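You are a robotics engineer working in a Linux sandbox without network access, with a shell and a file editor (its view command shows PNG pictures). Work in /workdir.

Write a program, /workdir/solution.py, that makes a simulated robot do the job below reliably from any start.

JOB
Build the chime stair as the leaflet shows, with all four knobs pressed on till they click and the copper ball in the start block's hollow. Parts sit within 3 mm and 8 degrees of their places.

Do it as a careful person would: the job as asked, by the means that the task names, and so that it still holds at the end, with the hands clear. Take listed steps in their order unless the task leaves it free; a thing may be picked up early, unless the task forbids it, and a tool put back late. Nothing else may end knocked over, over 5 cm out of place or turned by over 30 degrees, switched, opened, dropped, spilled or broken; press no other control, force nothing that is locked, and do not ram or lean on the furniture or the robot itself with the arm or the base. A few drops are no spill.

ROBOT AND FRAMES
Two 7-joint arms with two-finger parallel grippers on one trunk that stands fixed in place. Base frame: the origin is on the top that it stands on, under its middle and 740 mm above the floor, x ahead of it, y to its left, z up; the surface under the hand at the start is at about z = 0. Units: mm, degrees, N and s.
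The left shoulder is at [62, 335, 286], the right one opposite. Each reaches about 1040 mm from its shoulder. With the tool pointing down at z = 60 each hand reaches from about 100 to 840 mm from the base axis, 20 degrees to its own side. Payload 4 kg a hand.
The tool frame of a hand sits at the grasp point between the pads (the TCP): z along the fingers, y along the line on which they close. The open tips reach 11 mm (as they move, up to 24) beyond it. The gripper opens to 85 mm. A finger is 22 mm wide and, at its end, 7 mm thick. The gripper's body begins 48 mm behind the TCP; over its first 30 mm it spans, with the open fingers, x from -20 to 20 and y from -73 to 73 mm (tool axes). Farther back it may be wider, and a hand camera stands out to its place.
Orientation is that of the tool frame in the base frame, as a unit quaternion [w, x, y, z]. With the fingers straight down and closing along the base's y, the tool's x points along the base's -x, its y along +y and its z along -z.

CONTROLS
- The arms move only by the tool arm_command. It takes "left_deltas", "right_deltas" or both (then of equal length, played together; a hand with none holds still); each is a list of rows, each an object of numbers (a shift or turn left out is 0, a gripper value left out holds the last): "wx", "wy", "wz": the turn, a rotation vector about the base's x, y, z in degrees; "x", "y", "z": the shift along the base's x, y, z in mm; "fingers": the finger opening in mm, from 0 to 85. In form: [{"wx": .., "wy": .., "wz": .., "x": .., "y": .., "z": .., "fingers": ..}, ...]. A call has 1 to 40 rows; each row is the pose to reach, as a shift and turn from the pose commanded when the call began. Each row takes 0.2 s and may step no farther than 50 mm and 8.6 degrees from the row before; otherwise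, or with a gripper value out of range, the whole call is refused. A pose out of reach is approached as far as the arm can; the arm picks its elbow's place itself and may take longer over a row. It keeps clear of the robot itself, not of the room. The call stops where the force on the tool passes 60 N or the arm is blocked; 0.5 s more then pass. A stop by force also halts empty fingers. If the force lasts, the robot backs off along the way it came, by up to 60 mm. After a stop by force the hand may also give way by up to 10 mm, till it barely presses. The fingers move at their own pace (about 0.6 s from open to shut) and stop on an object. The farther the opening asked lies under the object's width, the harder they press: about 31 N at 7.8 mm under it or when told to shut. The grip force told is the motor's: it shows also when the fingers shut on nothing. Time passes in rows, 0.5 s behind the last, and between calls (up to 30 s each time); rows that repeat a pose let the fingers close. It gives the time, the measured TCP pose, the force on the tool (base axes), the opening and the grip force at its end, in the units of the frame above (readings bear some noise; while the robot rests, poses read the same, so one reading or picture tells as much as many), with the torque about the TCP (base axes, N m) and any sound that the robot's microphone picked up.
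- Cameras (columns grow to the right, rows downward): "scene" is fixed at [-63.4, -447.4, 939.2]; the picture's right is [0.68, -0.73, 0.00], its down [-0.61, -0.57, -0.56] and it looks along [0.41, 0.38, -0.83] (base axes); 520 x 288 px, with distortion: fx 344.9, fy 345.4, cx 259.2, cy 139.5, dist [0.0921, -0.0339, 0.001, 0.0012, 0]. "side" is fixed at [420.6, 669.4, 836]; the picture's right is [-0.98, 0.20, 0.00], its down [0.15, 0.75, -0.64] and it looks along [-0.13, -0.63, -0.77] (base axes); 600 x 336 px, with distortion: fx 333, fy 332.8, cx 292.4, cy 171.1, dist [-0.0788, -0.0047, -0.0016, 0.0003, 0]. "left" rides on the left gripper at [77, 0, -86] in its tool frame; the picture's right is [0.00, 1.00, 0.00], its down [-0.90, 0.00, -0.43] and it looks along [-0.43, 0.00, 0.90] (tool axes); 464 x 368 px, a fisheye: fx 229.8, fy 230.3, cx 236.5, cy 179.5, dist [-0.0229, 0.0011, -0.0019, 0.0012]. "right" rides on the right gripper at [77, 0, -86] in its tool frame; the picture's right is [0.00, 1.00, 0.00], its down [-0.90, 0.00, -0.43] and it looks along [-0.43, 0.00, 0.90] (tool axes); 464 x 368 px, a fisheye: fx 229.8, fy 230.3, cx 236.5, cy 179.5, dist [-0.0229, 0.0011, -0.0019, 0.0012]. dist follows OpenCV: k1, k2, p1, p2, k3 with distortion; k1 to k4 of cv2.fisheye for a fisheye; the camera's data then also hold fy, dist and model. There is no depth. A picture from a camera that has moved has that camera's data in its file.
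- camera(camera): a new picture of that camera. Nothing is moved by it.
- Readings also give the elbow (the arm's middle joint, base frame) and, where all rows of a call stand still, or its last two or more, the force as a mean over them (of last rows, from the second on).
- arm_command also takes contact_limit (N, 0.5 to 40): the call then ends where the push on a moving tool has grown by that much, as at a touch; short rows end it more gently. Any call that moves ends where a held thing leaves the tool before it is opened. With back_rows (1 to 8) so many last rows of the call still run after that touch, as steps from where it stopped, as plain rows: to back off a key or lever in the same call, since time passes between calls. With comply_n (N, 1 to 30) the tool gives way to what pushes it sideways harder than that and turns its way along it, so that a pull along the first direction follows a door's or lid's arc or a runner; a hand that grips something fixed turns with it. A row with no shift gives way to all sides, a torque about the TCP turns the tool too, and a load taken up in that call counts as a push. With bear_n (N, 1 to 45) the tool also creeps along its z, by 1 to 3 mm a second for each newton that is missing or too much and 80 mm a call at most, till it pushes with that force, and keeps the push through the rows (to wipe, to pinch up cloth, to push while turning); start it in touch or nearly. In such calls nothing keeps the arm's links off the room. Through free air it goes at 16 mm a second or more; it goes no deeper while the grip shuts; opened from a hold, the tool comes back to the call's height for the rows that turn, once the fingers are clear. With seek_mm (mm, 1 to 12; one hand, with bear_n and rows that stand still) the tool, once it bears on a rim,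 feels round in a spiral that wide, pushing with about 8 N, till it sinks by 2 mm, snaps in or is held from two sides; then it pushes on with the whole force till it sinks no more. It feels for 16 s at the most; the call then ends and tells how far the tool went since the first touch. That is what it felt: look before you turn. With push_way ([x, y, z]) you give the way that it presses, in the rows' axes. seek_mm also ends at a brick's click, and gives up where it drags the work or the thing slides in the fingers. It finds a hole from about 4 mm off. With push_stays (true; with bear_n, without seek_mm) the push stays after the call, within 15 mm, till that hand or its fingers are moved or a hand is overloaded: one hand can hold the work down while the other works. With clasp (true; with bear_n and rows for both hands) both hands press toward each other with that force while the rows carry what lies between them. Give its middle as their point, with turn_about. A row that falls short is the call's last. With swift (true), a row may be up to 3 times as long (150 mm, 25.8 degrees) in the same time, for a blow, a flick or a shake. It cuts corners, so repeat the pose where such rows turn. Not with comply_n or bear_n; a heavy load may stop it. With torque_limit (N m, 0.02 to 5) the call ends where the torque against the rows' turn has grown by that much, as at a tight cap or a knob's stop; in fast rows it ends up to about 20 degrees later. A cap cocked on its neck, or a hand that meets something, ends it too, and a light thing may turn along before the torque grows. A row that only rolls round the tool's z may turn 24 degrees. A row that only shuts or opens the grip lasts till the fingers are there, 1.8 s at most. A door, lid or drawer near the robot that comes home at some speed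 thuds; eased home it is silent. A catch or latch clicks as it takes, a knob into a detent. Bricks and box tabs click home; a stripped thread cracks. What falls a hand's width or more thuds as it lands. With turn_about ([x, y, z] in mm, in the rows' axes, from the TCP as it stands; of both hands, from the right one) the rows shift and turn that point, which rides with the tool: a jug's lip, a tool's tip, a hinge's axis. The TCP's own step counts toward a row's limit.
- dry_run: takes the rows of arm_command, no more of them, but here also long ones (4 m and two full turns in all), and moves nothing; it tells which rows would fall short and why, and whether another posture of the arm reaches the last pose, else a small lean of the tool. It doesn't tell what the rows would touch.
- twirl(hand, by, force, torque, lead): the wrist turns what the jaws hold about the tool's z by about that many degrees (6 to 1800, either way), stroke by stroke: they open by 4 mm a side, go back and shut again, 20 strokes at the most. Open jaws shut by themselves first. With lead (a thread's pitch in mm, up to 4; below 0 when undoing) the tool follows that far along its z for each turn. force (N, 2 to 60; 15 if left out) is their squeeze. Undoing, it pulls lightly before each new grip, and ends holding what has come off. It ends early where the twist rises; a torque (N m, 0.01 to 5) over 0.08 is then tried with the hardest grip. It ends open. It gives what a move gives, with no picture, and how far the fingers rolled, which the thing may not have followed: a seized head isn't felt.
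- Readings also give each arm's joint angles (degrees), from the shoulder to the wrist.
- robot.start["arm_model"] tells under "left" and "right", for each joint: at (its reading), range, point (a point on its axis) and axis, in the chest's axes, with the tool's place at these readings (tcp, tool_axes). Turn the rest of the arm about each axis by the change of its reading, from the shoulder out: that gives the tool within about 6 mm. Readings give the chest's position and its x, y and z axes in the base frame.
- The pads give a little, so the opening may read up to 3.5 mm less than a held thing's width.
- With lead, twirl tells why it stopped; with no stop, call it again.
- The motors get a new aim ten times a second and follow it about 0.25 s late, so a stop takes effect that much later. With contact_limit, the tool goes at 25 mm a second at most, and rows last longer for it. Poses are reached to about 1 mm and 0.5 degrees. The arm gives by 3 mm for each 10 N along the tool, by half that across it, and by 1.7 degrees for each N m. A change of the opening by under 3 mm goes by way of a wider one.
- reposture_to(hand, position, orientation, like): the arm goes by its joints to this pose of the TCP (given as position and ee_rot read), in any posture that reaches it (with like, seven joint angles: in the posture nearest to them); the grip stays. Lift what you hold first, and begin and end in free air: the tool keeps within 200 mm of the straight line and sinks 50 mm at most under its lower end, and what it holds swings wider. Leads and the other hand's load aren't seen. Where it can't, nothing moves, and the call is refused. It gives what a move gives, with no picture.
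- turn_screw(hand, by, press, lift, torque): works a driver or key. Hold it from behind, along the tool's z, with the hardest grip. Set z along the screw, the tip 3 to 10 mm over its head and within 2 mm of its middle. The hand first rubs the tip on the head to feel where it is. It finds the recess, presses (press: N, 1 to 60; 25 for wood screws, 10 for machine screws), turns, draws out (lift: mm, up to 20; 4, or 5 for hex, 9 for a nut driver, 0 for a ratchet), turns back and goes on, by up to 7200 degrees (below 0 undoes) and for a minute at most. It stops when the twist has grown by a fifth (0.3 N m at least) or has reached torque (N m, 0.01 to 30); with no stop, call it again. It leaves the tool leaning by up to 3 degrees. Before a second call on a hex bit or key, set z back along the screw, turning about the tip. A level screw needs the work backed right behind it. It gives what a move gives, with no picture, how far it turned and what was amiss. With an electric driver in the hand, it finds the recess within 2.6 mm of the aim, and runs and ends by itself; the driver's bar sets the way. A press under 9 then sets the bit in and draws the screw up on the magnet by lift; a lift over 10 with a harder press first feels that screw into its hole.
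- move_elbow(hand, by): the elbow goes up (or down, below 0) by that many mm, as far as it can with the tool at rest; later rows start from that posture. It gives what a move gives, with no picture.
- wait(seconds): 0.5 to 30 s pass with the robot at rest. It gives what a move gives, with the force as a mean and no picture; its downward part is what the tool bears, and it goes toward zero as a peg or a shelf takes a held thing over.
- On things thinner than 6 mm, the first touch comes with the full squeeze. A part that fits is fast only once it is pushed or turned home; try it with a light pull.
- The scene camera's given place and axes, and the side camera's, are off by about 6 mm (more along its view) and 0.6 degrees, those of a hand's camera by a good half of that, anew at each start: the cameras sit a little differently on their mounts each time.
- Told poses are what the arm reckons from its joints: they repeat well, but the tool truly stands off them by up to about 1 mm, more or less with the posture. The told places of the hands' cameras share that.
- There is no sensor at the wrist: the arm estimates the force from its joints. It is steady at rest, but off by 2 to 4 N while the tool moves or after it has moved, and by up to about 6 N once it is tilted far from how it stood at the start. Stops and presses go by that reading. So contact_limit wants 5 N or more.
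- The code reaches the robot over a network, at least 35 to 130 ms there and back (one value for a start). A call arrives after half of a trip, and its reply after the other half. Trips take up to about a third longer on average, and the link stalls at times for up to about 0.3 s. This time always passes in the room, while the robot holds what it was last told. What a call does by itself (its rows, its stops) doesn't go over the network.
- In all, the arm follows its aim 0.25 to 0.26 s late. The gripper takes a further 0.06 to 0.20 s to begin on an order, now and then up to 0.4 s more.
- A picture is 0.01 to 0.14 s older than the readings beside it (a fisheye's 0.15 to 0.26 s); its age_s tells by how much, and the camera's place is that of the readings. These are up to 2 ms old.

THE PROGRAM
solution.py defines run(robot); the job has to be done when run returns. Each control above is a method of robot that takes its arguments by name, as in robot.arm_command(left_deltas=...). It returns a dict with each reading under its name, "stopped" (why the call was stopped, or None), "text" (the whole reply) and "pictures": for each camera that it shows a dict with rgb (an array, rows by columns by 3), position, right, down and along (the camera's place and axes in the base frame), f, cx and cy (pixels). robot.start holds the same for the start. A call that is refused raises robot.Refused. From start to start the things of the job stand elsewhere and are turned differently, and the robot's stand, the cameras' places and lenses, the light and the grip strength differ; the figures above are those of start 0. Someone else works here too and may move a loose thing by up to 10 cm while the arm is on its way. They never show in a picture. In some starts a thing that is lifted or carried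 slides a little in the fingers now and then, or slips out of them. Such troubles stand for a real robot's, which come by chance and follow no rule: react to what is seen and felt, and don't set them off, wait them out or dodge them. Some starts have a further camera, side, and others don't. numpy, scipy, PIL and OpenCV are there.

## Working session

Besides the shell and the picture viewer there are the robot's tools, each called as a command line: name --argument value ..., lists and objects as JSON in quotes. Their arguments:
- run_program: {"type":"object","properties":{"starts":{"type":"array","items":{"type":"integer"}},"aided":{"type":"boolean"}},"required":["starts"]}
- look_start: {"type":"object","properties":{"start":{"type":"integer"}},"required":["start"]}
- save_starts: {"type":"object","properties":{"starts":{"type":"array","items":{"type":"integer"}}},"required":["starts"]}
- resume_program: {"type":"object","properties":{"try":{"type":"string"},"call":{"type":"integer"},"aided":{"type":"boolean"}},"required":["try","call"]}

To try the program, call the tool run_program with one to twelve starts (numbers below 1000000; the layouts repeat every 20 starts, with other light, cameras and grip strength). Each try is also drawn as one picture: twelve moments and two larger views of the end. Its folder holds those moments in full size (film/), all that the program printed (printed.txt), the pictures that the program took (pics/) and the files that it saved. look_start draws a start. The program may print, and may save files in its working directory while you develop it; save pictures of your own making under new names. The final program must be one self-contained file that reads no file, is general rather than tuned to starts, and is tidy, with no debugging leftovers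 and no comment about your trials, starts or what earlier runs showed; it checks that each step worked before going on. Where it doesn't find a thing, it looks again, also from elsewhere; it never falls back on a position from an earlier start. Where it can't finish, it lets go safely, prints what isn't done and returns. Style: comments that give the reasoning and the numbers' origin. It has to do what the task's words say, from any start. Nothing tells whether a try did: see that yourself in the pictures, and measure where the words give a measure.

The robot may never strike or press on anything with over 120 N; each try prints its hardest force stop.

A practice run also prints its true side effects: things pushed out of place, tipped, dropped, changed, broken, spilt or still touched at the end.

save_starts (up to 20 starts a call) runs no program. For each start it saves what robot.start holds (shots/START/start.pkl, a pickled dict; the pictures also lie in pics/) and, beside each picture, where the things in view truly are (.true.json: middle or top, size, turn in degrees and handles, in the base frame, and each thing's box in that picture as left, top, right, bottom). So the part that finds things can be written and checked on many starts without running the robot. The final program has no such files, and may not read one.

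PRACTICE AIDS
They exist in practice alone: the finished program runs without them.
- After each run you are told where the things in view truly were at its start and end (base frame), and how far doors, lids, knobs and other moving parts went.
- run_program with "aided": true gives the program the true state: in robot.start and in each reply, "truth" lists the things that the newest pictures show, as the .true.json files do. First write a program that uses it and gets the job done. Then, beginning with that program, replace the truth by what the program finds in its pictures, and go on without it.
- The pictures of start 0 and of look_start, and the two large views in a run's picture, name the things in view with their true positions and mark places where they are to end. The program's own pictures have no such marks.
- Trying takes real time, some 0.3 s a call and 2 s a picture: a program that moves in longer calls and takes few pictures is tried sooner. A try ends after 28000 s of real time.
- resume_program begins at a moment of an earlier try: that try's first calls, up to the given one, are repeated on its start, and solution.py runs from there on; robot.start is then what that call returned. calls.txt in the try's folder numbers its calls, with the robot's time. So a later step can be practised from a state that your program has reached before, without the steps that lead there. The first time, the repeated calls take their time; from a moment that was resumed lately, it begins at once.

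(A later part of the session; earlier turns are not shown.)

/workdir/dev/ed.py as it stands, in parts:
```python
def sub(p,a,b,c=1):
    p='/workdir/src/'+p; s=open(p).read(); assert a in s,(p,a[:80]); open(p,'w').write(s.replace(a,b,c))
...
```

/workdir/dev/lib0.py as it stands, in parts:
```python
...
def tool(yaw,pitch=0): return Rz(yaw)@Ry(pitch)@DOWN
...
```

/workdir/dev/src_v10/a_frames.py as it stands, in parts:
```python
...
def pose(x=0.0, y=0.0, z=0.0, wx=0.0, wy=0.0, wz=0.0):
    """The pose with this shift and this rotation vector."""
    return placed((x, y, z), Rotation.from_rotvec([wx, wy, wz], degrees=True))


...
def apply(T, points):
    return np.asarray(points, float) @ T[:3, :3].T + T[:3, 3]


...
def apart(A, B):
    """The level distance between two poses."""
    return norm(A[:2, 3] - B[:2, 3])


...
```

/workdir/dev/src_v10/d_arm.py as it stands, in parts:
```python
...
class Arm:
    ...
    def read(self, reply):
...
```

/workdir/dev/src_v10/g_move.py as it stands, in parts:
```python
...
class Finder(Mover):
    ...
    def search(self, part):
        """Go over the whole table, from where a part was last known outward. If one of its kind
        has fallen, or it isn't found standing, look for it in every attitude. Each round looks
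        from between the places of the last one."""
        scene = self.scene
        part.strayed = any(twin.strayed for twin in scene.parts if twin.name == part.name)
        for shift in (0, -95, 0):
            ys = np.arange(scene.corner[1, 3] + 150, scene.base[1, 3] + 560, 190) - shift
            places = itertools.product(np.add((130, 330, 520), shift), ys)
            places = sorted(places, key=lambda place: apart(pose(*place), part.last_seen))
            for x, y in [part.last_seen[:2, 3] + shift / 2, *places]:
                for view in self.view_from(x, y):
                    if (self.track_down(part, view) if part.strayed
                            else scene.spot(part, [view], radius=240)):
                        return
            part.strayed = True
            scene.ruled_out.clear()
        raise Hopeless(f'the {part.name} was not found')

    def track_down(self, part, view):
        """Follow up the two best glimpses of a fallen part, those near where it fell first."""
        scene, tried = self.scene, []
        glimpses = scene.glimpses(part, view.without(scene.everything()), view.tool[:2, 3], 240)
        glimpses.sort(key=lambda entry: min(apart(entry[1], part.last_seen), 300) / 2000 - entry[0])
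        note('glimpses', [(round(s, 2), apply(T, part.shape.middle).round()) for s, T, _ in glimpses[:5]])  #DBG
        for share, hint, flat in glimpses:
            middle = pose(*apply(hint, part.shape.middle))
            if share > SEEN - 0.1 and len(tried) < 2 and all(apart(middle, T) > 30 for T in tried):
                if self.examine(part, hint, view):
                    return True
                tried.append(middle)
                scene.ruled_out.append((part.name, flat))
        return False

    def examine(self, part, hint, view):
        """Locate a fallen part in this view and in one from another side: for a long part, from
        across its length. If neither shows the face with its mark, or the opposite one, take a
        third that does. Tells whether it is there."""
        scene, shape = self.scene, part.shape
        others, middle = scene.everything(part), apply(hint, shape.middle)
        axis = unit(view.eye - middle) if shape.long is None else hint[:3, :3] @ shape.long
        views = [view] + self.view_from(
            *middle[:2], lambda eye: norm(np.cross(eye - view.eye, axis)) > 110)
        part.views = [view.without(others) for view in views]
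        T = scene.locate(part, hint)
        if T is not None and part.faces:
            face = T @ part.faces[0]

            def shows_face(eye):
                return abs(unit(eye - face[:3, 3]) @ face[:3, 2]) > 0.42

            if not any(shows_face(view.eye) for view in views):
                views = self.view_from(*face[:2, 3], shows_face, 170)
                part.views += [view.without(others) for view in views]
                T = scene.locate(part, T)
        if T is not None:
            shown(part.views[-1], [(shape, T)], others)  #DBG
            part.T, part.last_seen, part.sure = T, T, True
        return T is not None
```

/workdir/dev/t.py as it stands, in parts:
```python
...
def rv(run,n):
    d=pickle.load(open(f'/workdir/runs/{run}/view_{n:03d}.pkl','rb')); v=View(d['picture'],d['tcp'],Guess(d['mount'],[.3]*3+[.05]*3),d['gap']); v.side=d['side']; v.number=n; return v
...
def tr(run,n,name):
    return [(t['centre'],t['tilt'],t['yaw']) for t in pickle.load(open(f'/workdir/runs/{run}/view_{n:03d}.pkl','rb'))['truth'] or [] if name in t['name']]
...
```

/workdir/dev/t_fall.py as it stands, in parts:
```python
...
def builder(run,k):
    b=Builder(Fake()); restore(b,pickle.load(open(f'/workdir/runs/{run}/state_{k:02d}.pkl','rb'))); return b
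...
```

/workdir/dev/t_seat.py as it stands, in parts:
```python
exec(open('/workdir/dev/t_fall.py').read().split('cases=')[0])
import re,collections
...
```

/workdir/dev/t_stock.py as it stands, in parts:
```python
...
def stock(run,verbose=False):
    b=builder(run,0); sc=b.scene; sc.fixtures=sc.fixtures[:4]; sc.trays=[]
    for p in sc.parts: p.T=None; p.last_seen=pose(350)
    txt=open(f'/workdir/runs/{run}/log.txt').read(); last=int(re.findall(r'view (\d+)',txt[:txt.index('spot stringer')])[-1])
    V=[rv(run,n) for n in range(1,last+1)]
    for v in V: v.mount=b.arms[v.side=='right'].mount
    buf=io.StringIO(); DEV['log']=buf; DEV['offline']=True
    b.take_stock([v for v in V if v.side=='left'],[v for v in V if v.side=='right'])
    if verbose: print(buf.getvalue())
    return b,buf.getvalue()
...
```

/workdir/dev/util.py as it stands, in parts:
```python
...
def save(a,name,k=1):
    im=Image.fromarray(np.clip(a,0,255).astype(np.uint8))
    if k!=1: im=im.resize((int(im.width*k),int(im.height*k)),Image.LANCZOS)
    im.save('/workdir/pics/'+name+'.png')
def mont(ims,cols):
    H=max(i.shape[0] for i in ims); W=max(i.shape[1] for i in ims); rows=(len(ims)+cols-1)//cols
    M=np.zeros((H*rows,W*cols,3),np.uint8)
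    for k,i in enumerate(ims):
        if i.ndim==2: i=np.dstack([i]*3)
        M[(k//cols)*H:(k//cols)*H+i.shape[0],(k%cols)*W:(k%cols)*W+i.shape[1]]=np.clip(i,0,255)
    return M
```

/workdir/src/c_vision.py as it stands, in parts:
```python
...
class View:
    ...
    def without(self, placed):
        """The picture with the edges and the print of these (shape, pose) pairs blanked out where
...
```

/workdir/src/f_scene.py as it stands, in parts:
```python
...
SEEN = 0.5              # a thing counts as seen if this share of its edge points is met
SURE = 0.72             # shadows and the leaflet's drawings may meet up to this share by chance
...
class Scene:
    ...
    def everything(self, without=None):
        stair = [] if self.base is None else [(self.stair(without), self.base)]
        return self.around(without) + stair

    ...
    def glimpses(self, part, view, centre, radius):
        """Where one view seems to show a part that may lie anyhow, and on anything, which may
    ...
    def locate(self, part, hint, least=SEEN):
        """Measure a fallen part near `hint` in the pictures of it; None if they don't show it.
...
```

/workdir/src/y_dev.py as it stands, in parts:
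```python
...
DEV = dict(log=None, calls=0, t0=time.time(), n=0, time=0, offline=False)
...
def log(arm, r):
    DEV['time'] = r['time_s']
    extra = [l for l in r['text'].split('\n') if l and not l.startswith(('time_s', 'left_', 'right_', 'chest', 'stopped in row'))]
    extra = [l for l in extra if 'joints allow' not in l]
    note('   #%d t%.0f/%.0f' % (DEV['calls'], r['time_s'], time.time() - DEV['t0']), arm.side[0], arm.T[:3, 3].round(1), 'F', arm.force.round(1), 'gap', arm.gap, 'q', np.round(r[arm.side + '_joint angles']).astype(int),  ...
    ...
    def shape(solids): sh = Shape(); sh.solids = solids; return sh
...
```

```bash
cd /workdir; cat > /tmp/e1.py <<'EOF'
exec(open('/workdir/dev/ed.py').read())
sub('g_move.py','''        for shift in (0, -95, 0):
            ys =''','''        # Many things look somewhat like a small part, so at first only a clear match will do.
        needs = (SURE, (SURE + SEEN) / 2, SEEN) if isinstance(part, Round) else (SEEN,) * 3
        for shift, least in zip((0, -95, 0), needs):
            ys =''')
sub('g_move.py','if (self.track_down(part, view) if','if (self.track_down(part, view, least) if')
sub('g_move.py','def track_down(self, part, view):','def track_down(self, part, view, least):')
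sub('g_move.py','if self.examine(part, hint, view):','if self.examine(part, hint, view, least):')
sub('g_move.py','def examine(self, part, hint, view):','def examine(self, part, hint, view, least=SEEN):')
sub('g_move.py','T = scene.locate(part, hint)\n','T = scene.locate(part, hint, least)\n')
EOF
python3 /tmp/e1.py; export OMP_NUM_THREADS=1 OPENBLAS_NUM_THREADS=1
(timeout 560 python3 dev/t_loc.py knob > /tmp/k.txt 2>&1 &) ; timeout 560 python3 dev/t_loc.py ball > /tmp/b.txt 2>&1; sleep 45; cat /tmp/k.txt /tmp/b.txt
```

```text
6 61 knob v106 ([357, 61, 94], 0) rank 1/0.47: | ok 1.0/0/0 | BAD 1.2/90/0 | ok 1.1/0/0 | ok 1.2/0/0 13s
7 61 knob v128 ([523, -274, 7], 0) rank 4/0.00: | LOST 1s
11 64 knob v101 ([335, -394, 11], 0) rank 0/0.78: | ok 1.2/0/0 | ok 1.3/0/0 6s
12 64 knob v104 ([355, -393, 11], 0) rank 0/0.75: | ok 1.2/0/0 | ok 1.1/0/0 | ok 1.2/0/0 8s
28 67 knob v96 ([456, -70, 29], 0) rank 0/0.72: | ok 0.7/0/0 | ok 0.9/0/0 | ok 1.0/0/0 | ok 0.9/0/0 13s
8 64 ball v64 ([122, -89, 6], 88) rank 0/0.75: | ok 1.1/0/0 | ok 1.1/0/0 | ok 1.1/0/0 2s
```

```bash
cd /workdir; export OMP_NUM_THREADS=1 OPENBLAS_NUM_THREADS=1; sleep 20; cat /tmp/k.txt /tmp/b.txt; ls runs | grep 018; for r in 83 98 97 80; do echo == $r; grep -n "DROP\|=====" runs/018_start$r/log.txt | tail -14; done
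```

```text
6 61 knob v106 ([357, 61, 94], 0) rank 1/0.47: | ok 1.0/0/0 | BAD 1.2/90/0 | ok 1.1/0/0 | ok 1.2/0/0 13s
7 61 knob v128 ([523, -274, 7], 0) rank 4/0.00: | LOST 1s
11 64 knob v101 ([335, -394, 11], 0) rank 0/0.78: | ok 1.2/0/0 | ok 1.3/0/0 6s
12 64 knob v104 ([355, -393, 11], 0) rank 0/0.75: | ok 1.2/0/0 | ok 1.1/0/0 | ok 1.2/0/0 8s
28 67 knob v96 ([456, -70, 29], 0) rank 0/0.72: | ok 0.7/0/0 | ok 0.9/0/0 | ok 1.0/0/0 | ok 0.9/0/0 13s
29 67 knob v108 ([347, -137, 7], 0) rank 0/0.80: | ok 0.9/0/0 4s
30 67 knob v114 ([425, -182, 7], 0) rank 0/0.80: | ok 1.0/0/0 | ok 1.0/0/0 | ok 1.1/0/0 10s
43 70 knob v119 ([480, 172, 7], 0) rank 0/0.80: | ok 0.7/0/0 | ok 0.4/0/0 | ok 0.6/0/0 9s
44 70 knob v127 ([332, -243, 11], 0) rank None/0.00: 2s
48 72 knob v125 ([247, -477, 7], 0) rank None/0.00: 2s
8 64 ball v64 ([122, -89, 6], 88) rank 0/0.75: | ok 1.1/0/0 | ok 1.1/0/0 | ok 1.1/0/0 2s
018_start80
018_start81
018_start82
018_start83
018_start88
018_start90
018_start91
018_start93
018_start96
018_start97
018_start98
018_start99
== 83
733:===== 6 orange bar call 327 t 656.0
817:===== 7 red bar call 366 t 718.4
886:===== 8 start block call 398 t 766.2
916:DROP 8 [ 365.71   14.38  107.13   -0.02   -0.17 -166.22]
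1007:===== 9 end box call 452 t 897.0
1103:===== 10 ball call 497 t 965.3
1145:DROP 10 [359.63  14.3  141.17   0.01   0.35 177.57]
1936:===== 11 fence call 880 t 2062.1
2050:===== 12 fence call 927 t 2141.7
2131:===== 13 knob call 965 t 2205.9
2191:===== 14 knob call 993 t 2249.0
2262:===== 15 knob call 1026 t 2336.6
2376:===== 16 knob call 1080 t 2466.5
2426:DROP 16 [186.71  -7.12  92.76  -0.44   0.4  169.32]
== 98
866:===== 7 red bar call 392 t 777.9
900:DROP 7 [245.92  84.98 119.59   0.12  -0.06 -26.98]
998:===== 8 start block call 451 t 899.0
1136:===== 9 end box call 517 t 1010.1
1215:===== 10 ball call 554 t 1071.4
1291:===== 11 fence call 590 t 1132.6
1364:===== 12 fence call 624 t 1184.9
1427:===== 13 knob call 653 t 1229.4
1465:DROP 13 [ 268.9  -119.82   59.91    3.57    4.19 -113.15]
1746:===== 14 knob call 796 t 1596.5
1782:DROP 14 [245.12 -16.15 130.53  -0.17  -0.17 -21.19]
1919:===== 15 knob call 872 t 1812.8
1990:===== 16 knob call 905 t 1874.7
2022:DROP 16 [ 469.01 -166.38  102.64    0.17    0.17  -68.46]
== 97
1590:===== 6 orange bar call 726 t 2116.3
1626:DROP 6 [ 451.01   11.86   94.14   -0.97   -3.8  -144.63]
1713:===== 7 red bar call 781 t 2222.2
1803:===== 8 start block call 823 t 2284.7
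1831:DROP 8 [ 327.97 -328.72   57.08   -0.32   -0.25  -78.39]
1913:===== 9 end box call 872 t 2412.3
1997:===== 10 ball call 912 t 2471.3
2069:===== 11 fence call 946 t 2523.6
2136:===== 12 fence call 977 t 2581.4
2205:===== 13 knob call 1009 t 2641.0
2272:===== 14 knob call 1040 t 2707.4
2383:DROP 14 [ 471.37 -142.69  148.79   -0.04    0.06  155.99]
2714:===== 15 knob call 1235 t 3226.7
3121:===== 16 knob call 1403 t 3865.1
== 80
771:===== 7 red bar call 348 t 666.8
844:===== 8 start block call 382 t 713.5
882:DROP 8 [346.72 265.48  33.01  -0.56   0.25 154.12]
1012:===== 9 end box call 457 t 904.0
1094:===== 10 ball call 493 t 963.5
1133:DROP 10 [ 453.45 -133.39   88.04   -0.04    0.1  -147.93]
1221:===== 11 fence call 550 t 1074.3
1298:===== 12 fence call 586 t 1125.0
1365:===== 13 knob call 617 t 1170.5
1426:DROP 13 [ 456.7  -201.54   96.09    3.9    -1.15 -145.6 ]
1516:===== 14 knob call 685 t 1325.5
1592:===== 15 knob call 721 t 1385.1
1713:===== 16 knob call 779 t 1489.0
1747:DROP 16 [374.86 -74.3   87.25   0.26   0.08 -78.86]
```

```bash
cd /workdir; export OMP_NUM_THREADS=1 OPENBLAS_NUM_THREADS=1; cat > dev/t_18.py <<'EOF'
exec(open('/workdir/dev/t_fall.py').read().split('cases=')[0])
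DEV['offline']=True
def case(run,k,n0,n1):
    b=builder(run,k); sc=b.scene; p=sc.parts[k]
    txt=open(f'/workdir/runs/{run}/log.txt').read(); l=[l for l in txt.split('\n') if l.startswith(f'DROP {k} ')][0]
    at=np.array([float(x) for x in l[l.index('[')+1:l.index(']')].split()])
    p.takes=[(b.left,None,p.T)]; p.last_seen=pose(*at); p.T=None; p.strayed=True
    print('==',run,k,'drop',at[:3])
    for n in range(n0,n1+1):
        t0=time.time(); v=rv(run,n); V=v.without(sc.everything())
        G=sc.glimpses(p,V,V.tool[:2,3],240)
        G.sort(key=lambda entry: min(apart(entry[1], p.last_seen), 300) / 2000 - entry[0])
        out=' v%d truth %s\n    '%(n,[(np.round(t[0]).astype(int).tolist(),t[1]) for t in tr(run,n,p.name)])+str([(round(float(s),2),apply(T,p.shape.middle).round().astype(int).tolist()) for s,T,_ in G[:5]])
        print(out,'%.0fs'%(time.time()-t0))
        if G:
            p.views=[V,rv(run,n+1).without(sc.everything())]; DEV['log']=sys.stdout; sc.locate(p,G[0][1]); DEV['log']=None
        sys.stdout.flush()
a=sys.argv[1:]
for i in range(0,len(a),4): case('018_start'+a[i],*map(int,a[i+1:i+4]))
EOF
grep -n "def note" -A8 src/y_dev.py; (python3 dev/t_18.py 83 10 83 85 83 16 206 207 80 16 124 126 > /tmp/a.txt 2>&1 &); python3 dev/t_18.py 98 16 141 142 97 14 193 195 > /tmp/b.txt 2>&1; sleep 15; cat /tmp/a.txt /tmp/b.txt
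```

```text
7:def note(*a):
8-    if DEV['log'] is not None: print(*[str(x).replace('np.float64', '') for x in a], file=DEV['log'], flush=True)
9-def log(arm, r):
10-    DEV['time'] = r['time_s']
11-    extra = [l for l in r['text'].split('\n') if l and not l.startswith(('time_s', 'left_', 'right_', 'chest', 'stopped in row'))]
12-    extra = [l for l in extra if 'joints allow' not in l]
13-    note('   #%d t%.0f/%.0f' % (DEV['calls'], r['time_s'], time.time() - DEV['t0']), arm.side[0], arm.T[:3, 3].round(1), 'F', arm.force.round(1), 'gap', arm.gap, 'q', np.round(r[arm.side + '_joint angles']).astype(int), 'STOP ' + r['stopped'][:90] if r.get('stopped') else '', ' | '.join(extra)[:330] if DEV['calls'] else '')
14-def keep(view, arm, picture):
15-    DEV['n'] += 1; view.number = DEV['n']; view.raw = dict(picture=dict(picture), tcp=arm.T[:3, 3].copy(), gap=arm.gap, side=arm.side)
== 018_start83 10 drop [359.63  14.3  141.17]
 v83 truth [([359, 14, 101], 16)]
    [(0.72, [358, 14, 100]), (0.71, [358, 14, 100]), (0.71, [358, 14, 100]), (0.7, [358, 14, 100]), (0.7, [358, 14, 100])] 1s
locate ball 0.87 [358.52  13.8  100.61] 0 (4, 4, 0.5, 0.15, 0.15, 4)
flips [((0.81), (-0.0), 0)]
 v84 truth [([359, 14, 101], 16)]
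    [(0.68, [358, 14, 100]), (0.68, [358, 14, 100]), (0.68, [358, 13, 100]), (0.68, [358, 13, 100]), (0.52, [373, 19, 28])] 0s
locate ball 0.76 [358.73  13.97 101.26] 0 (4, 4, 6, 0.15, 0.15, 4)
flips [((0.73), (-0.0), 0)]
 v85 truth [([359, 14, 101], 16)]
    [(0.2, [357, 15, 100]), (0.2, [357, 15, 100]), (0.2, [357, 15, 100]), (0.0, [356, 26, 97]), (0.0, [282, 26, 28])] 0s
locate ball 0.75 [359.08  13.68 103.89] 0 (4, 4, 6, 0.15, 0.15, 4)
flips [((0.69), (-0.0), 0)]
== 018_start83 16 drop [186.71  -7.12  92.76]
 v206 truth [([337, 43, 122], 0), ([141, 51, 65], 0)]
    [(0.46, [224, -168, 17]), (0.33, [346, -10, 29]), (0.19, [347, -7, 29]), (0.0, [139, 19, 64]), (0.0, [251, 142, 6])] 2s
locate knob 0.55 [ 223.15 -168.04   16.53] 0 (4, 4, 0.5, 0.15, 0.15, 4)
flips [((0.51), (-0.0), 0), ((0.51), (-0.04), 180)]
 v207 truth [([337, 43, 122], 0), ([141, 51, 65], 0)]
    [(0.65, [96, -363, 6]), (0.65, [96, -363, 7]), (0.65, [96, -363, 7]), (0.52, [98, -365, 7]), (0.52, [99, -366, 7])] 2s
locate knob 0.57 [ 106.5  -361.51    7.16] 90 (4, 4, 0.5, 0.15, 0.15, 4)
flips [((0.51), (-0.02), 90), ((0.51), (-0.02), 90)]
== 018_start80 16 drop [374.86 -74.3   87.25]
 v124 truth [([317, -106, 65], 0), ([374, -73, 54], 0)]
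    [(0.6, [375, -74, 54]), (0.6, [374, -74, 53]), (0.6, [375, -75, 53]), (0.58, [375, -75, 54]), (0.58, [375, -75, 55])] 2s
locate knob 0.79 [374.55 -74.34  54.54] 0 (4, 4, 0.5, 0.15, 0.15, 4)
flips [((0.74), (-0.0), 0), ((0.74), (-0.04), 180)]
 v125 truth [([317, -106, 65], 0), ([374, -73, 54], 0)]
    [(0.6, [373, -75, 53]), (0.58, [374, -74, 54]), (0.58, [374, -75, 54]), (0.58, [374, -75, 54]), (0.58, [374, -75, 53])] 2s
locate knob 0.69 [376.71 -74.62  54.98] 4 (10, 10, 10, 6, 6, 6)
flips [((0.68), (-0.0), 9), ((0.68), (-0.04), 171)]
 v126 truth [([317, -106, 65], 0), ([374, -73, 54], 0)]
    [(0.57, [381, -75, 54]), (0.57, [382, -74, 55]), (0.56, [376, -75, 54]), (0.55, [376, -75, 53]), (0.52, [376, -75, 54])] 2s
locate knob 0.63 [374.76 -74.37  54.38] 0 (4, 4, 0.5, 0.15, 0.15, 4)
flips [((0.6), (-0.0), 0), ((0.6), (-0.04), 180)]
== 018_start98 16 drop [ 469.01 -166.38  102.64]
 v141 truth [([225, 107, 122], 0), ([601, -346, 7], 90), ([211, 79, 122], 0)]
    [(0.36, [397, -77, 28]), (0.34, [397, -77, 28]), (0.34, [396, -76, 26]), (0.31, [396, -76, 26]), (0.34, [408, -366, 10])] 2s
locate knob 0.53 [400.66 -78.47  25.7 ] 90 (4, 4, 6, 0.15, 0.15, 4)
flips [((0.5), (-0.02), 90), ((0.5), (-0.02), 90)]
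 v142 truth [([225, 107, 122], 0), ([211, 79, 122], 0), ([387, -7, 65], 0)]
    [(0.44, [100, -369, 7]), (0.43, [100, -369, 7]), (0.4, [176, -138, 11]), (0.24, [398, -78, 28]), (0.31, [102, -368, 7])] 2s
locate knob 0.55 [ 101.13 -368.29    7.09] 90 (4, 4, 0.5, 0.15, 0.15, 4)
flips [((0.43), (-0.02), 90), ((0.43), (-0.02), 90)]
== 018_start97 14 drop [ 471.37 -142.69  148.79]
 v193 truth [([469, -143, 29], 0), ([298, -443, 11], 0), ([455, -155, 122], 0)]
    [(0.6, [474, -198, 29]), (0.56, [474, -198, 28]), (0.56, [474, -198, 28]), (0.56, [474, -198, 28]), (0.55, [474, -198, 27])] 2s
locate knob 0.58 [ 474.45 -197.74   28.86] 90 (4, 4, 0.5, 0.15, 0.15, 4)
flips [((0.54), (-0.03), 90), ((0.54), (-0.03), 90)]
 v194 truth [([469, -143, 29], 0), ([298, -443, 11], 0)]
    [(0.0, [466, -117, 29]), (0.0, [464, -118, 29]), (0.0, [467, -117, 29]), (0.0, [466, -116, 28]), (0.0, [464, -117, 28])] 2s
locate knob 0.04 [ 465.69 -117.27   28.9 ] 0 (4, 4, 6, 0.15, 0.15, 4)
 v195 truth [([469, -143, 29], 0), ([298, -443, 11], 0)]
    [(0.5, [302, -438, 24]), (0.44, [544, -321, 6]), (0.41, [544, -321, 6]), (0.39, [543, -321, 7]), (0.37, [516, -322, 6])] 2s
locate knob 0.62 [ 303.73 -440.49   25.61] 90 (4, 4, 6, 0.15, 0.15, 4)
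flips [((0.52), (-0.02), 90), ((0.52), (-0.02), 90)]
```

```bash
cd /workdir; export OMP_NUM_THREADS=1 OPENBLAS_NUM_THREADS=1; cat > /tmp/t.py <<'EOF'
exec(open('/workdir/dev/t.py').read())
run='018_start97'
save(mont([crop(run,n,(469,-143,29),60,3) for n in range(190,198)],4))
EOF
python3 /tmp/t.py; grep -n "DROP 14" -A400 runs/018_start97/log.txt | grep -v "cmd\|   #\|swing\|route" | head -40
```

```text
2383:DROP 14 [ 471.37 -142.69  148.79   -0.04    0.06  155.99]
2386-TROUBLE knob dropped on purpose
2393-   view 193
2394-glimpses [((0.45), array([ 447., -286.,   94.])), ((0.38), array([ 487., -193.,   88.])), ((0.37), array([ 486., -181.,   31.])), ((0.37), array([ 539., -153.,   26.])), ((0.35), array([ 485., -180.,   10.]))]
2399-   view 194
2400-locate knob 0.64 [ 429.4  -324.13   11.41] 90 (4, 4, 0.5, 0.15, 0.15, 4)
2401-flips [((0.66), (-0.02), 90), ((0.66), (-0.02), 90)]
2406-   view 195
2407-locate knob 0.56 [ 486.74 -310.73    8.25] 3 (10, 10, 10, 6, 6, 6)
2408-flips [((0.31), (-0.0), 4), ((0.31), (-0.04), 176)]
2409-plan knob right 19.1 [  -2.56   -5.26   30.82 -145.02  -90.62  -19.09] (4.5, 0, 15) None
2416-   view 196
2417-locate knob 0.52 [ 482.64 -320.55   11.35] 90 (4, 4, 0.5, 0.15, 0.15, 4)
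2418-flips [((0.36), (-0.03), 90), ((0.36), (-0.02), 90)]
2419-sight knob 0.26
2423-   view 197
2424-locate knob 0.51 [ 487.67 -309.71    7.73] 3 (10, 10, 10, 6, 6, 6)
2425-flips [((0.42), (-0.0), 2), ((0.42), (-0.04), 178)]
2426-sight knob 0.0
2443-   view 198
2444-stair 0.47 [-0.2   0.68 -0.12 -0.09 -0.1  -0.08]
2445-stair elsewhere 0.12 [ 25.78 -52.18  -1.63  -0.01  -0.04   3.02]
2446-stair elsewhere 0.19 [72.42 20.26  0.04  0.02 -0.03  5.32]
2447-stair elsewhere 0.28 [56.17 64.13  0.2   0.03 -0.   -1.14]
2448-stair elsewhere 0.18 [28.41 19.86  0.41  0.04  0.01 92.3 ]
2449-line_up 0.29 load [ 0.07 -0.07 -0.02 -0.   -0.   -0.  ] off [-0.96 -1.98 35.27 -0.23  0.26 -0.71]
2452-TROUBLE knob something is in the way
2476-   view 199
2477-glimpses [((0.64), array([ 480., -318.,   28.])), ((0.65), array([ 431., -306.,   30.])), ((0.58), array([ 479., -315.,   10.])), ((0.58), array([ 422., -291.,   11.])), ((0.57), array([ 427., -298.,   29.]))]
2482-   view 200
2483-locate knob 0.64 [ 427.8  -300.56   49.41] 0 (4, 4, 6, 0.15, 0.15, 4)
2484-flips [((0.59), (-0.0), 0), ((0.59), (-0.04), 180)]
2485-plan knob right 2.5 [  1.62  -3.66  25.8   98.08 150.93   0.  ] (7.5, -4, 0) None
2492-   view 201
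2493-locate knob 0.73 [ 427.81 -299.83   10.58] 0 (4, 4, 0.5, 0.15, 0.15, 4)
2494-flips [((0.67), (-0.0), 0), ((0.67), (-0.04), 180)]
2495-sight knob 0.0
2499-   view 202
2500-locate knob 0.73 [ 427.83 -299.97   10.6 ] 0 (4, 4, 0.5, 0.15, 0.15, 4)
2501-flips [((0.67), (-0.0), 0), ((0.67), (-0.04), 180)]
```

View /workdir/pics/a.png

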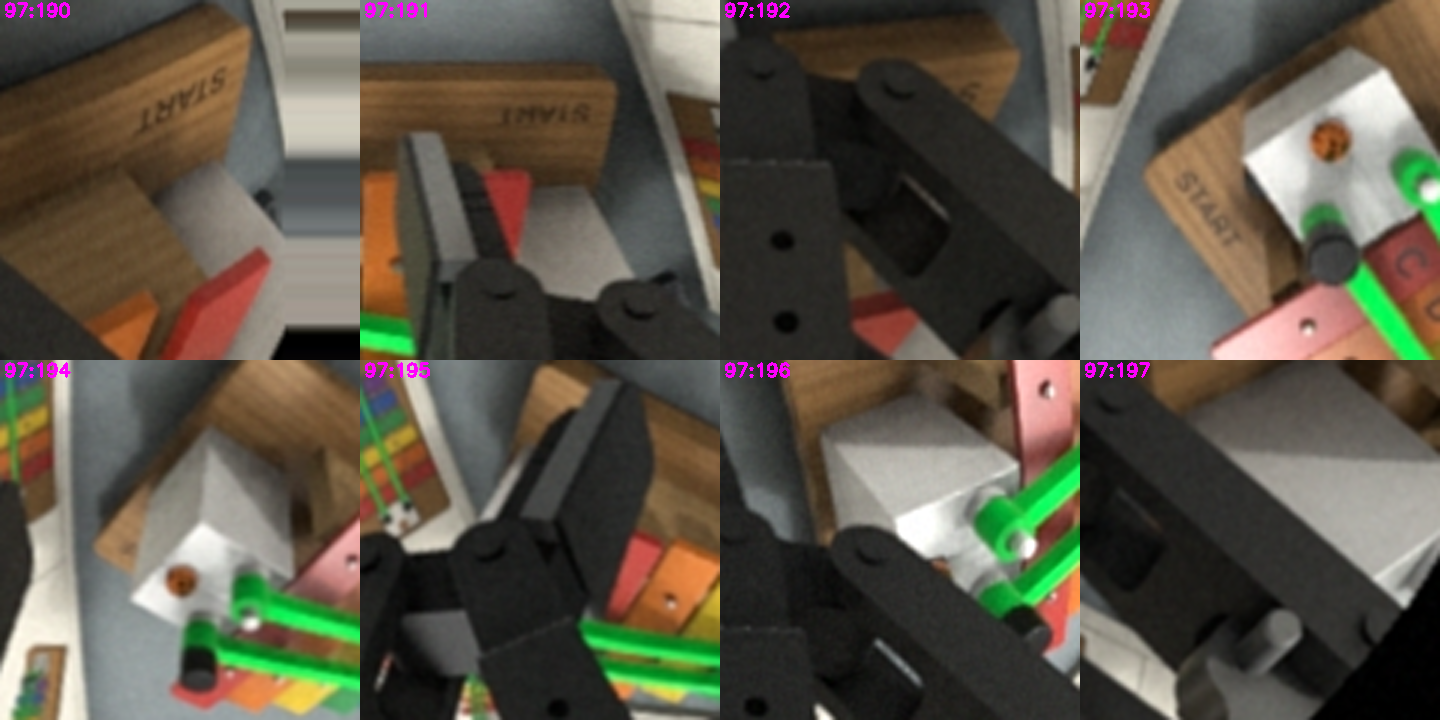

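```bash
cd /workdir; export OMP_NUM_THREADS=1 OPENBLAS_NUM_THREADS=1; grep -n "DROP 16" -A300 runs/018_start98/log.txt | grep -v "cmd\|   #\|swing\|route" | head -50 | cut -c1-200;  (python3 dev/t_18.py 97 14 199 202 > /tmp/a.txt 2>&1 &); python3 dev/t_18.py 98 16 143 147 > /tmp/b.txt 2>&1; sleep 5; cat /tmp/a.txt /tmp/b.txt; cat /tmp/k.txt | tail -3
```

```text
2022:DROP 16 [ 469.01 -166.38  102.64    0.17    0.17  -68.46]
2025-TROUBLE knob dropped on purpose
2034-   view 141
2035-glimpses [((0.68), array([ 249., -171.,   48.])), ((0.68), array([ 250., -218.,   50.])), ((0.68), array([ 244., -217.,   46.])), ((0.68), array([ 226., -165.,   27.])), ((0.63), array([ 285., -1
2040-   view 142
2041-locate knob 0.76 [ 216.22 -214.77   26.3 ] 1 (10, 10, 10, 6, 6, 6)
2042-flips [((-0.26), (-0.0), 2), ((-0.26), (-0.04), 178)]
2043-plan knob left 12.9 [ -0.79  -0.43  27.82 -40.71 160.29   5.36] (7.5, -4, -15) None
2055-   view 143
2056-locate knob 0.49 [ 206.09 -210.18   27.14] 2 (10, 10, 10, 6, 6, 6)
2057-sight knob 0.0
2061-   view 144
2062-locate knob 0.58 [ 211.12 -214.32    5.55] 85 (10, 10, 10, 6, 6, 6)
2063-flips [((-0.36), (-0.02), 84), ((-0.36), (-0.02), 96)]
2064-sight knob 0.29
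2094-TROUBLE knob it slipped out of the fingers
2110-   view 145
2111-glimpses [((0.62), array([267., -68.,  53.])), ((0.56), array([470.,  34.,   5.])), ((0.53), array([469.,  22.,  46.])), ((0.5), array([466.,  23.,  46.])), ((0.5), array([469.,  27.,  25.]))]
2116-   view 146
2117-locate knob 0.43 [267.98 -50.98   6.5 ] 0 (4, 4, 0.5, 0.15, 0.15, 4)
2122-   view 147
2123-locate knob 0.82 [470.13  33.4    7.58] 90 (4, 4, 0.5, 0.15, 0.15, 4)
2124-flips [((0.78), (-0.02), 90), ((0.78), (-0.02), 90)]
2129-   view 148
2130-locate knob 0.88 [470.33  33.46   8.13] 90 (4, 4, 6, 0.15, 0.15, 4)
2131-flips [((0.86), (-0.03), 90), ((0.86), (-0.02), 90)]
2132-plan knob right 4.5 [  1.84 -31.12   6.5  -67.66 -69.59 -65.47] None [463.28 -39.51   8.15 -81.74 -42.69  37.8 ] DRAG [-12.16 -68.94]
2139-   view 149
2140-locate knob 0.91 [470.11  33.43   7.41] 90 (4, 4, 6, 0.15, 0.15, 4)
2141-flips [((0.85), (-1.0), 90), ((0.85), (1.0), 90)]
2142-sight knob 0.8 [-0.47  1.07  0.41 -0.2   0.64  0.02] [474.86  29.36   7.06 -82.08 -42.26  37.27]
2159-   view 150
2160-glimpses [((0.7), array([470.,  33.,   9.])), ((0.68), array([472.,  26.,  24.])), ((0.68), array([284., -78.,  47.])), ((0.67), array([323., -84.,  90.])), ((0.66), array([267., -76.,  28.]))]
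2165-   view 151
2166-locate knob 0.9 [469.84  33.18   7.59] 90 (4, 4, 0.5, 0.15, 0.15, 4)
2167-flips [((0.84), (-0.04), 90), ((0.84), (0.04), 90)]
2172-   view 152
2173-locate knob 0.92 [470.03  33.23   7.64] 90 (4, 4, 0.5, 0.15, 0.15, 4)
2174-flips [((0.88), (0.04), 90), ((0.88), (-0.04), 90)]
2175-plan knob right 5.3 [  1.85 -31.12   6.5  -65.46 -72.72 -68.7 ] None [457.43 -69.64   7.68 -82.96 -39.38  34.39] DRAG [-17.36 -98.48]
2182-   view 153
2183-locate knob 0.96 [470.09  33.39   7.61] 90 (4, 4, 0.5, 0.15, 0.15, 4)
2184-flips [((0.91), (1.0), 90), ((0.91), (-1.0), 90)]
2185-sight knob 0.8 [ 0.58  0.24  0.09  0.02 -2.42 -0.  ] [475.13  29.34   7.47 -82.41 -41.27  36.23]
2202-   view 154
2203-glimpses [((0.77), array([ 261., -106.,   14.])), ((0.65), array([ 283., -157.,   47.])), ((0.66), array([ 265., -159.,   25.])), ((0.58), array([373., -14.,  89.])), ((0.61), array([ 286., -109.
2208-   view 155
2209-locate knob 0.69 [221.58 -78.16   7.49] 90 (4, 4, 0.5, 0.15, 0.15, 4)
2210-flips [((0.61), (-0.01), 90), ((0.61), (-0.04), 90)]
2215-   view 156
== 018_start97 14 drop [ 471.37 -142.69  148.79]
 v199 truth [([469, -143, 29], 0), ([166, -461, 11], 0), ([454, -154, 122], 0)]
    [(0.57, [417, -285, 11]), (0.57, [417, -285, 11]), (0.52, [422, -290, 11]), (0.52, [422, -291, 11]), (0.52, [417, -285, 11])] 2s
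locate knob 0.7 [ 427.84 -300.3    10.6 ] 0 (4, 4, 0.5, 0.15, 0.15, 4)
flips [((0.69), (-0.0), 0), ((0.69), (-0.04), 180)]
 v200 truth [([469, -143, 29], 0), ([166, -461, 11], 0)]
    [(0.57, [443, -250, 6]), (0.66, [164, -463, 7]), (0.64, [163, -463, 6]), (0.64, [163, -463, 6]), (0.64, [149, -453, 7])] 2s
locate knob 0.65 [ 427.46 -301.2    49.96] 2 (10, 10, 10, 6, 6, 6)
flips [((-0.35), (-0.0), 1), ((-0.35), (-0.04), 179)]
 v201 truth [([469, -143, 29], 0), ([166, -461, 11], 0)]
    [(0.56, [430, -283, 11]), (0.54, [451, -246, 6]), (0.5, [452, -245, 7]), (0.48, [428, -284, 11]), (0.47, [427, -308, 71])] 2s
locate knob 0.66 [ 429.63 -282.82   10.9 ] 90 (4, 4, 0.5, 0.15, 0.15, 4)
flips [((0.58), (-0.02), 90), ((0.58), (-0.02), 90)]
 v202 truth [([469, -143, 29], 0), ([166, -461, 11], 0)]
    [(0.46, [424, -273, 11]), (0.44, [412, -246, 7]), (0.37, [429, -269, 16]), (0.37, [430, -270, 17]), (0.38, [478, -321, 73])] 2s
locate knob 0.57 [ 444.89 -250.65    7.16] 90 (4, 4, 0.5, 0.15, 0.15, 4)
flips [((-0.5), (-0.02), 90), ((-0.5), (-0.02), 90)]
== 018_start98 16 drop [ 469.01 -166.38  102.64]
 v143 truth [([211, 79, 122], 0), ([387, -7, 65], 0)]
    [(0.44, [172, -401, 17]), (0.44, [172, -401, 17]), (0.41, [171, -408, 11]), (0.41, [171, -409, 11]), (0.4, [172, -407, 11])] 2s
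locate knob 0.59 [ 166.54 -386.87   16.49] 0 (4, 4, 6, 0.15, 0.15, 4)
flips [((0.46), (-0.0), 0), ((0.46), (0.11), 180)]
 v144 truth [([211, 79, 122], 0), ([387, -7, 65], 0)]
    [(0.46, [171, -401, 11]), (0.43, [166, -133, 17]), (0.39, [174, -404, 11]), (0.37, [170, -388, 16]), (0.28, [169, -357, 11])] 2s
locate knob 0.43 [ 175.63 -389.87   18.86] 90 (4, 4, 6, 0.15, 0.15, 4)
 v145 truth [([242, 255, 11], 90), ([470, 34, 7], 90)]
    [(0.57, [470, 33, 7]), (0.56, [470, 33, 7]), (0.59, [247, 248, 11]), (0.53, [470, 33, 7]), (0.55, [233, -74, 6])] 2s
locate knob 0.7 [438.7   89.44   6.93] 90 (4, 4, 0.5, 0.15, 0.15, 4)
flips [((0.67), (-0.02), 90), ((0.67), (-0.02), 90)]
 v146 truth [([339, 308, 11], 0)]
    [(0.62, [438, 87, 7]), (0.58, [273, 12, 28]), (0.53, [399, 129, 7]), (0.48, [414, 113, 7]), (0.45, [438, 90, 7])] 2s
locate knob 0.59 [401.05  41.26  28.86] 90 (4, 4, 0.5, 0.15, 0.15, 4)
flips [((0.52), (-0.02), 90), ((0.52), (-0.02), 90)]
 v147 truth [([339, 308, 11], 0), ([601, -346, 7], 90)]
    [(0.74, [470, 33, 7]), (0.74, [470, 33, 7]), (0.74, [470, 33, 7]), (0.73, [470, 33, 7]), (0.7, [470, 33, 6])] 2s
locate knob 0.84 [470.07  33.84   9.13] 90 (4, 4, 6, 0.15, 0.15, 4)
flips [((0.81), (0.09), 90), ((0.81), (-0.02), 90)]
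49 72 knob v130 ([242, -492, 7], 0) rank None/0.00: 0s
64 75 knob v141 ([178, 6, 7], 0) rank 0/0.79: | ok 0.5/0/0 | ok 0.6/0/0 | ok 0.7/0/0 10s
65 75 knob v149 ([303, -332, 11], 0) rank None/0.00: 2s
```

```bash
cd /workdir; cat > /tmp/e1.py <<'EOF'
exec(open('/workdir/dev/ed.py').read())
sub('g_move.py','''        # Many things look somewhat like a small part, so at first only a clear match will do.
        needs = (SURE, (SURE + SEEN) / 2, SEEN) if isinstance(part, Round) else (SEEN,) * 3
        for shift, least in zip((0, -95, 0), needs):
''','''        for shift, lenience in ((0, 0), (-95, 0.05), (0, 0.1)):
            # Many things look somewhat like a small part, so only a clear match will do for that.
            least = SURE - lenience if isinstance(part, Round) else SEEN
''')
EOF
python3 /tmp/e1.py; export OMP_NUM_THREADS=1 OPENBLAS_NUM_THREADS=1; cat dev/t_stock.py
```

```text
exec(open('/workdir/dev/t_fall.py').read().split('cases=')[0])
import re,os,io
def knobs(lay):
    out=[]
    for f in glob.glob('/workdir/runs/01[0134]_*/log.txt'):
        if int(f.split('start')[1].split('/')[0])%20!=lay: continue
        for l in open(f):
            if l.startswith('sight knob') and float(l.split()[2])>.6 and '[' in l:
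                p=np.array([float(x) for x in re.findall(r'\[([-\d. e]+)\]',l)[1].split()][:2])
                if all(norm(p-q)>6 for q in out): out.append(p)
    return out
def stock(run,verbose=False):
    b=builder(run,0); sc=b.scene; sc.fixtures=sc.fixtures[:4]; sc.trays=[]
    for p in sc.parts: p.T=None; p.last_seen=pose(350)
    txt=open(f'/workdir/runs/{run}/log.txt').read(); last=int(re.findall(r'view (\d+)',txt[:txt.index('spot stringer')])[-1])
    V=[rv(run,n) for n in range(1,last+1)]
    for v in V: v.mount=b.arms[v.side=='right'].mount
    buf=io.StringIO(); DEV['log']=buf; DEV['offline']=True
    b.take_stock([v for v in V if v.side=='left'],[v for v in V if v.side=='right'])
    if verbose: print(buf.getvalue())
    return b,buf.getvalue()
NAMES={'stringer':'stringer','fence':'fence','knob':'knob','ball':'ball','start block':'start block','end box':'end box'}
if __name__=='__main__':
  runs=[r.split('/')[-1] for a in sys.argv[1:] if a!="v" for r in sorted(glob.glob("/workdir/runs/"+a+"*")) if os.path.exists(r+"/state_00.pkl")]
  for run in runs:
    t0=time.time(); lay=int(run.split('start')[1])%20; b,txt=stock(run,'v' in sys.argv); T=truth(lay); out=[]
    shares={}
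    for m in re.finditer(r'\(\(?([\d.]+)\)?, \[([-\d.]+), ([-\d.]+),',txt): shares[(round(float(m[2])),round(float(m[3])))]=float(m[1])
    low=[]
    for p in b.scene.parts:
        if p.T is None: out.append('MISS '+p.name); continue
        s=min(shares.items(),key=lambda e:norm(np.array(e[0])-p.T[:2,3]))[1]
        key=NAMES.get(p.name,p.name.split()[0]+' chime'); cands=[np.array(t['centre'][:2]) for t in T if key in t['name']]+(knobs(lay) if p.name=='knob' else [])
        d=min([norm(c-p.T[:2,3]) for c in cands],default=-1)
        if d>7: out.append('WRONG %s %.2f %s d%.0f'%(p.name,s,p.T[:2,3].round(),d))
        elif s<.66: low.append('%s %.2f'%(p.name,s))
    print(run,out,'low:',low,'trays',len(b.scene.trays),'%.0fs'%(time.time()-t0),flush=True)
```

```bash
cd /workdir; export OMP_NUM_THREADS=1 OPENBLAS_NUM_THREADS=1; (python3 dev/t_stock.py 017_start88 017_start89 017_start90 > /tmp/a.txt 2>&1 &); python3 dev/t_stock.py 017_start91 017_start92 017_start93 > /tmp/b.txt 2>&1; sleep 10; cat /tmp/a.txt /tmp/b.txt
```

```text
017_start88 [] low: [] trays 2 65s
017_start89 [] low: ['stringer 0.65'] trays 2 62s
017_start90 ['WRONG knob 0.88 [ 298. -331.] d95'] low: ['stringer 0.64'] trays 2 64s
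017_start91 [] low: [] trays 2 64s
017_start92 ['WRONG knob 0.92 [ 162. -288.] d208', 'WRONG knob 0.90 [ 607. -253.] d173'] low: [] trays 2 65s
017_start93 [] low: [] trays 2 65s
```

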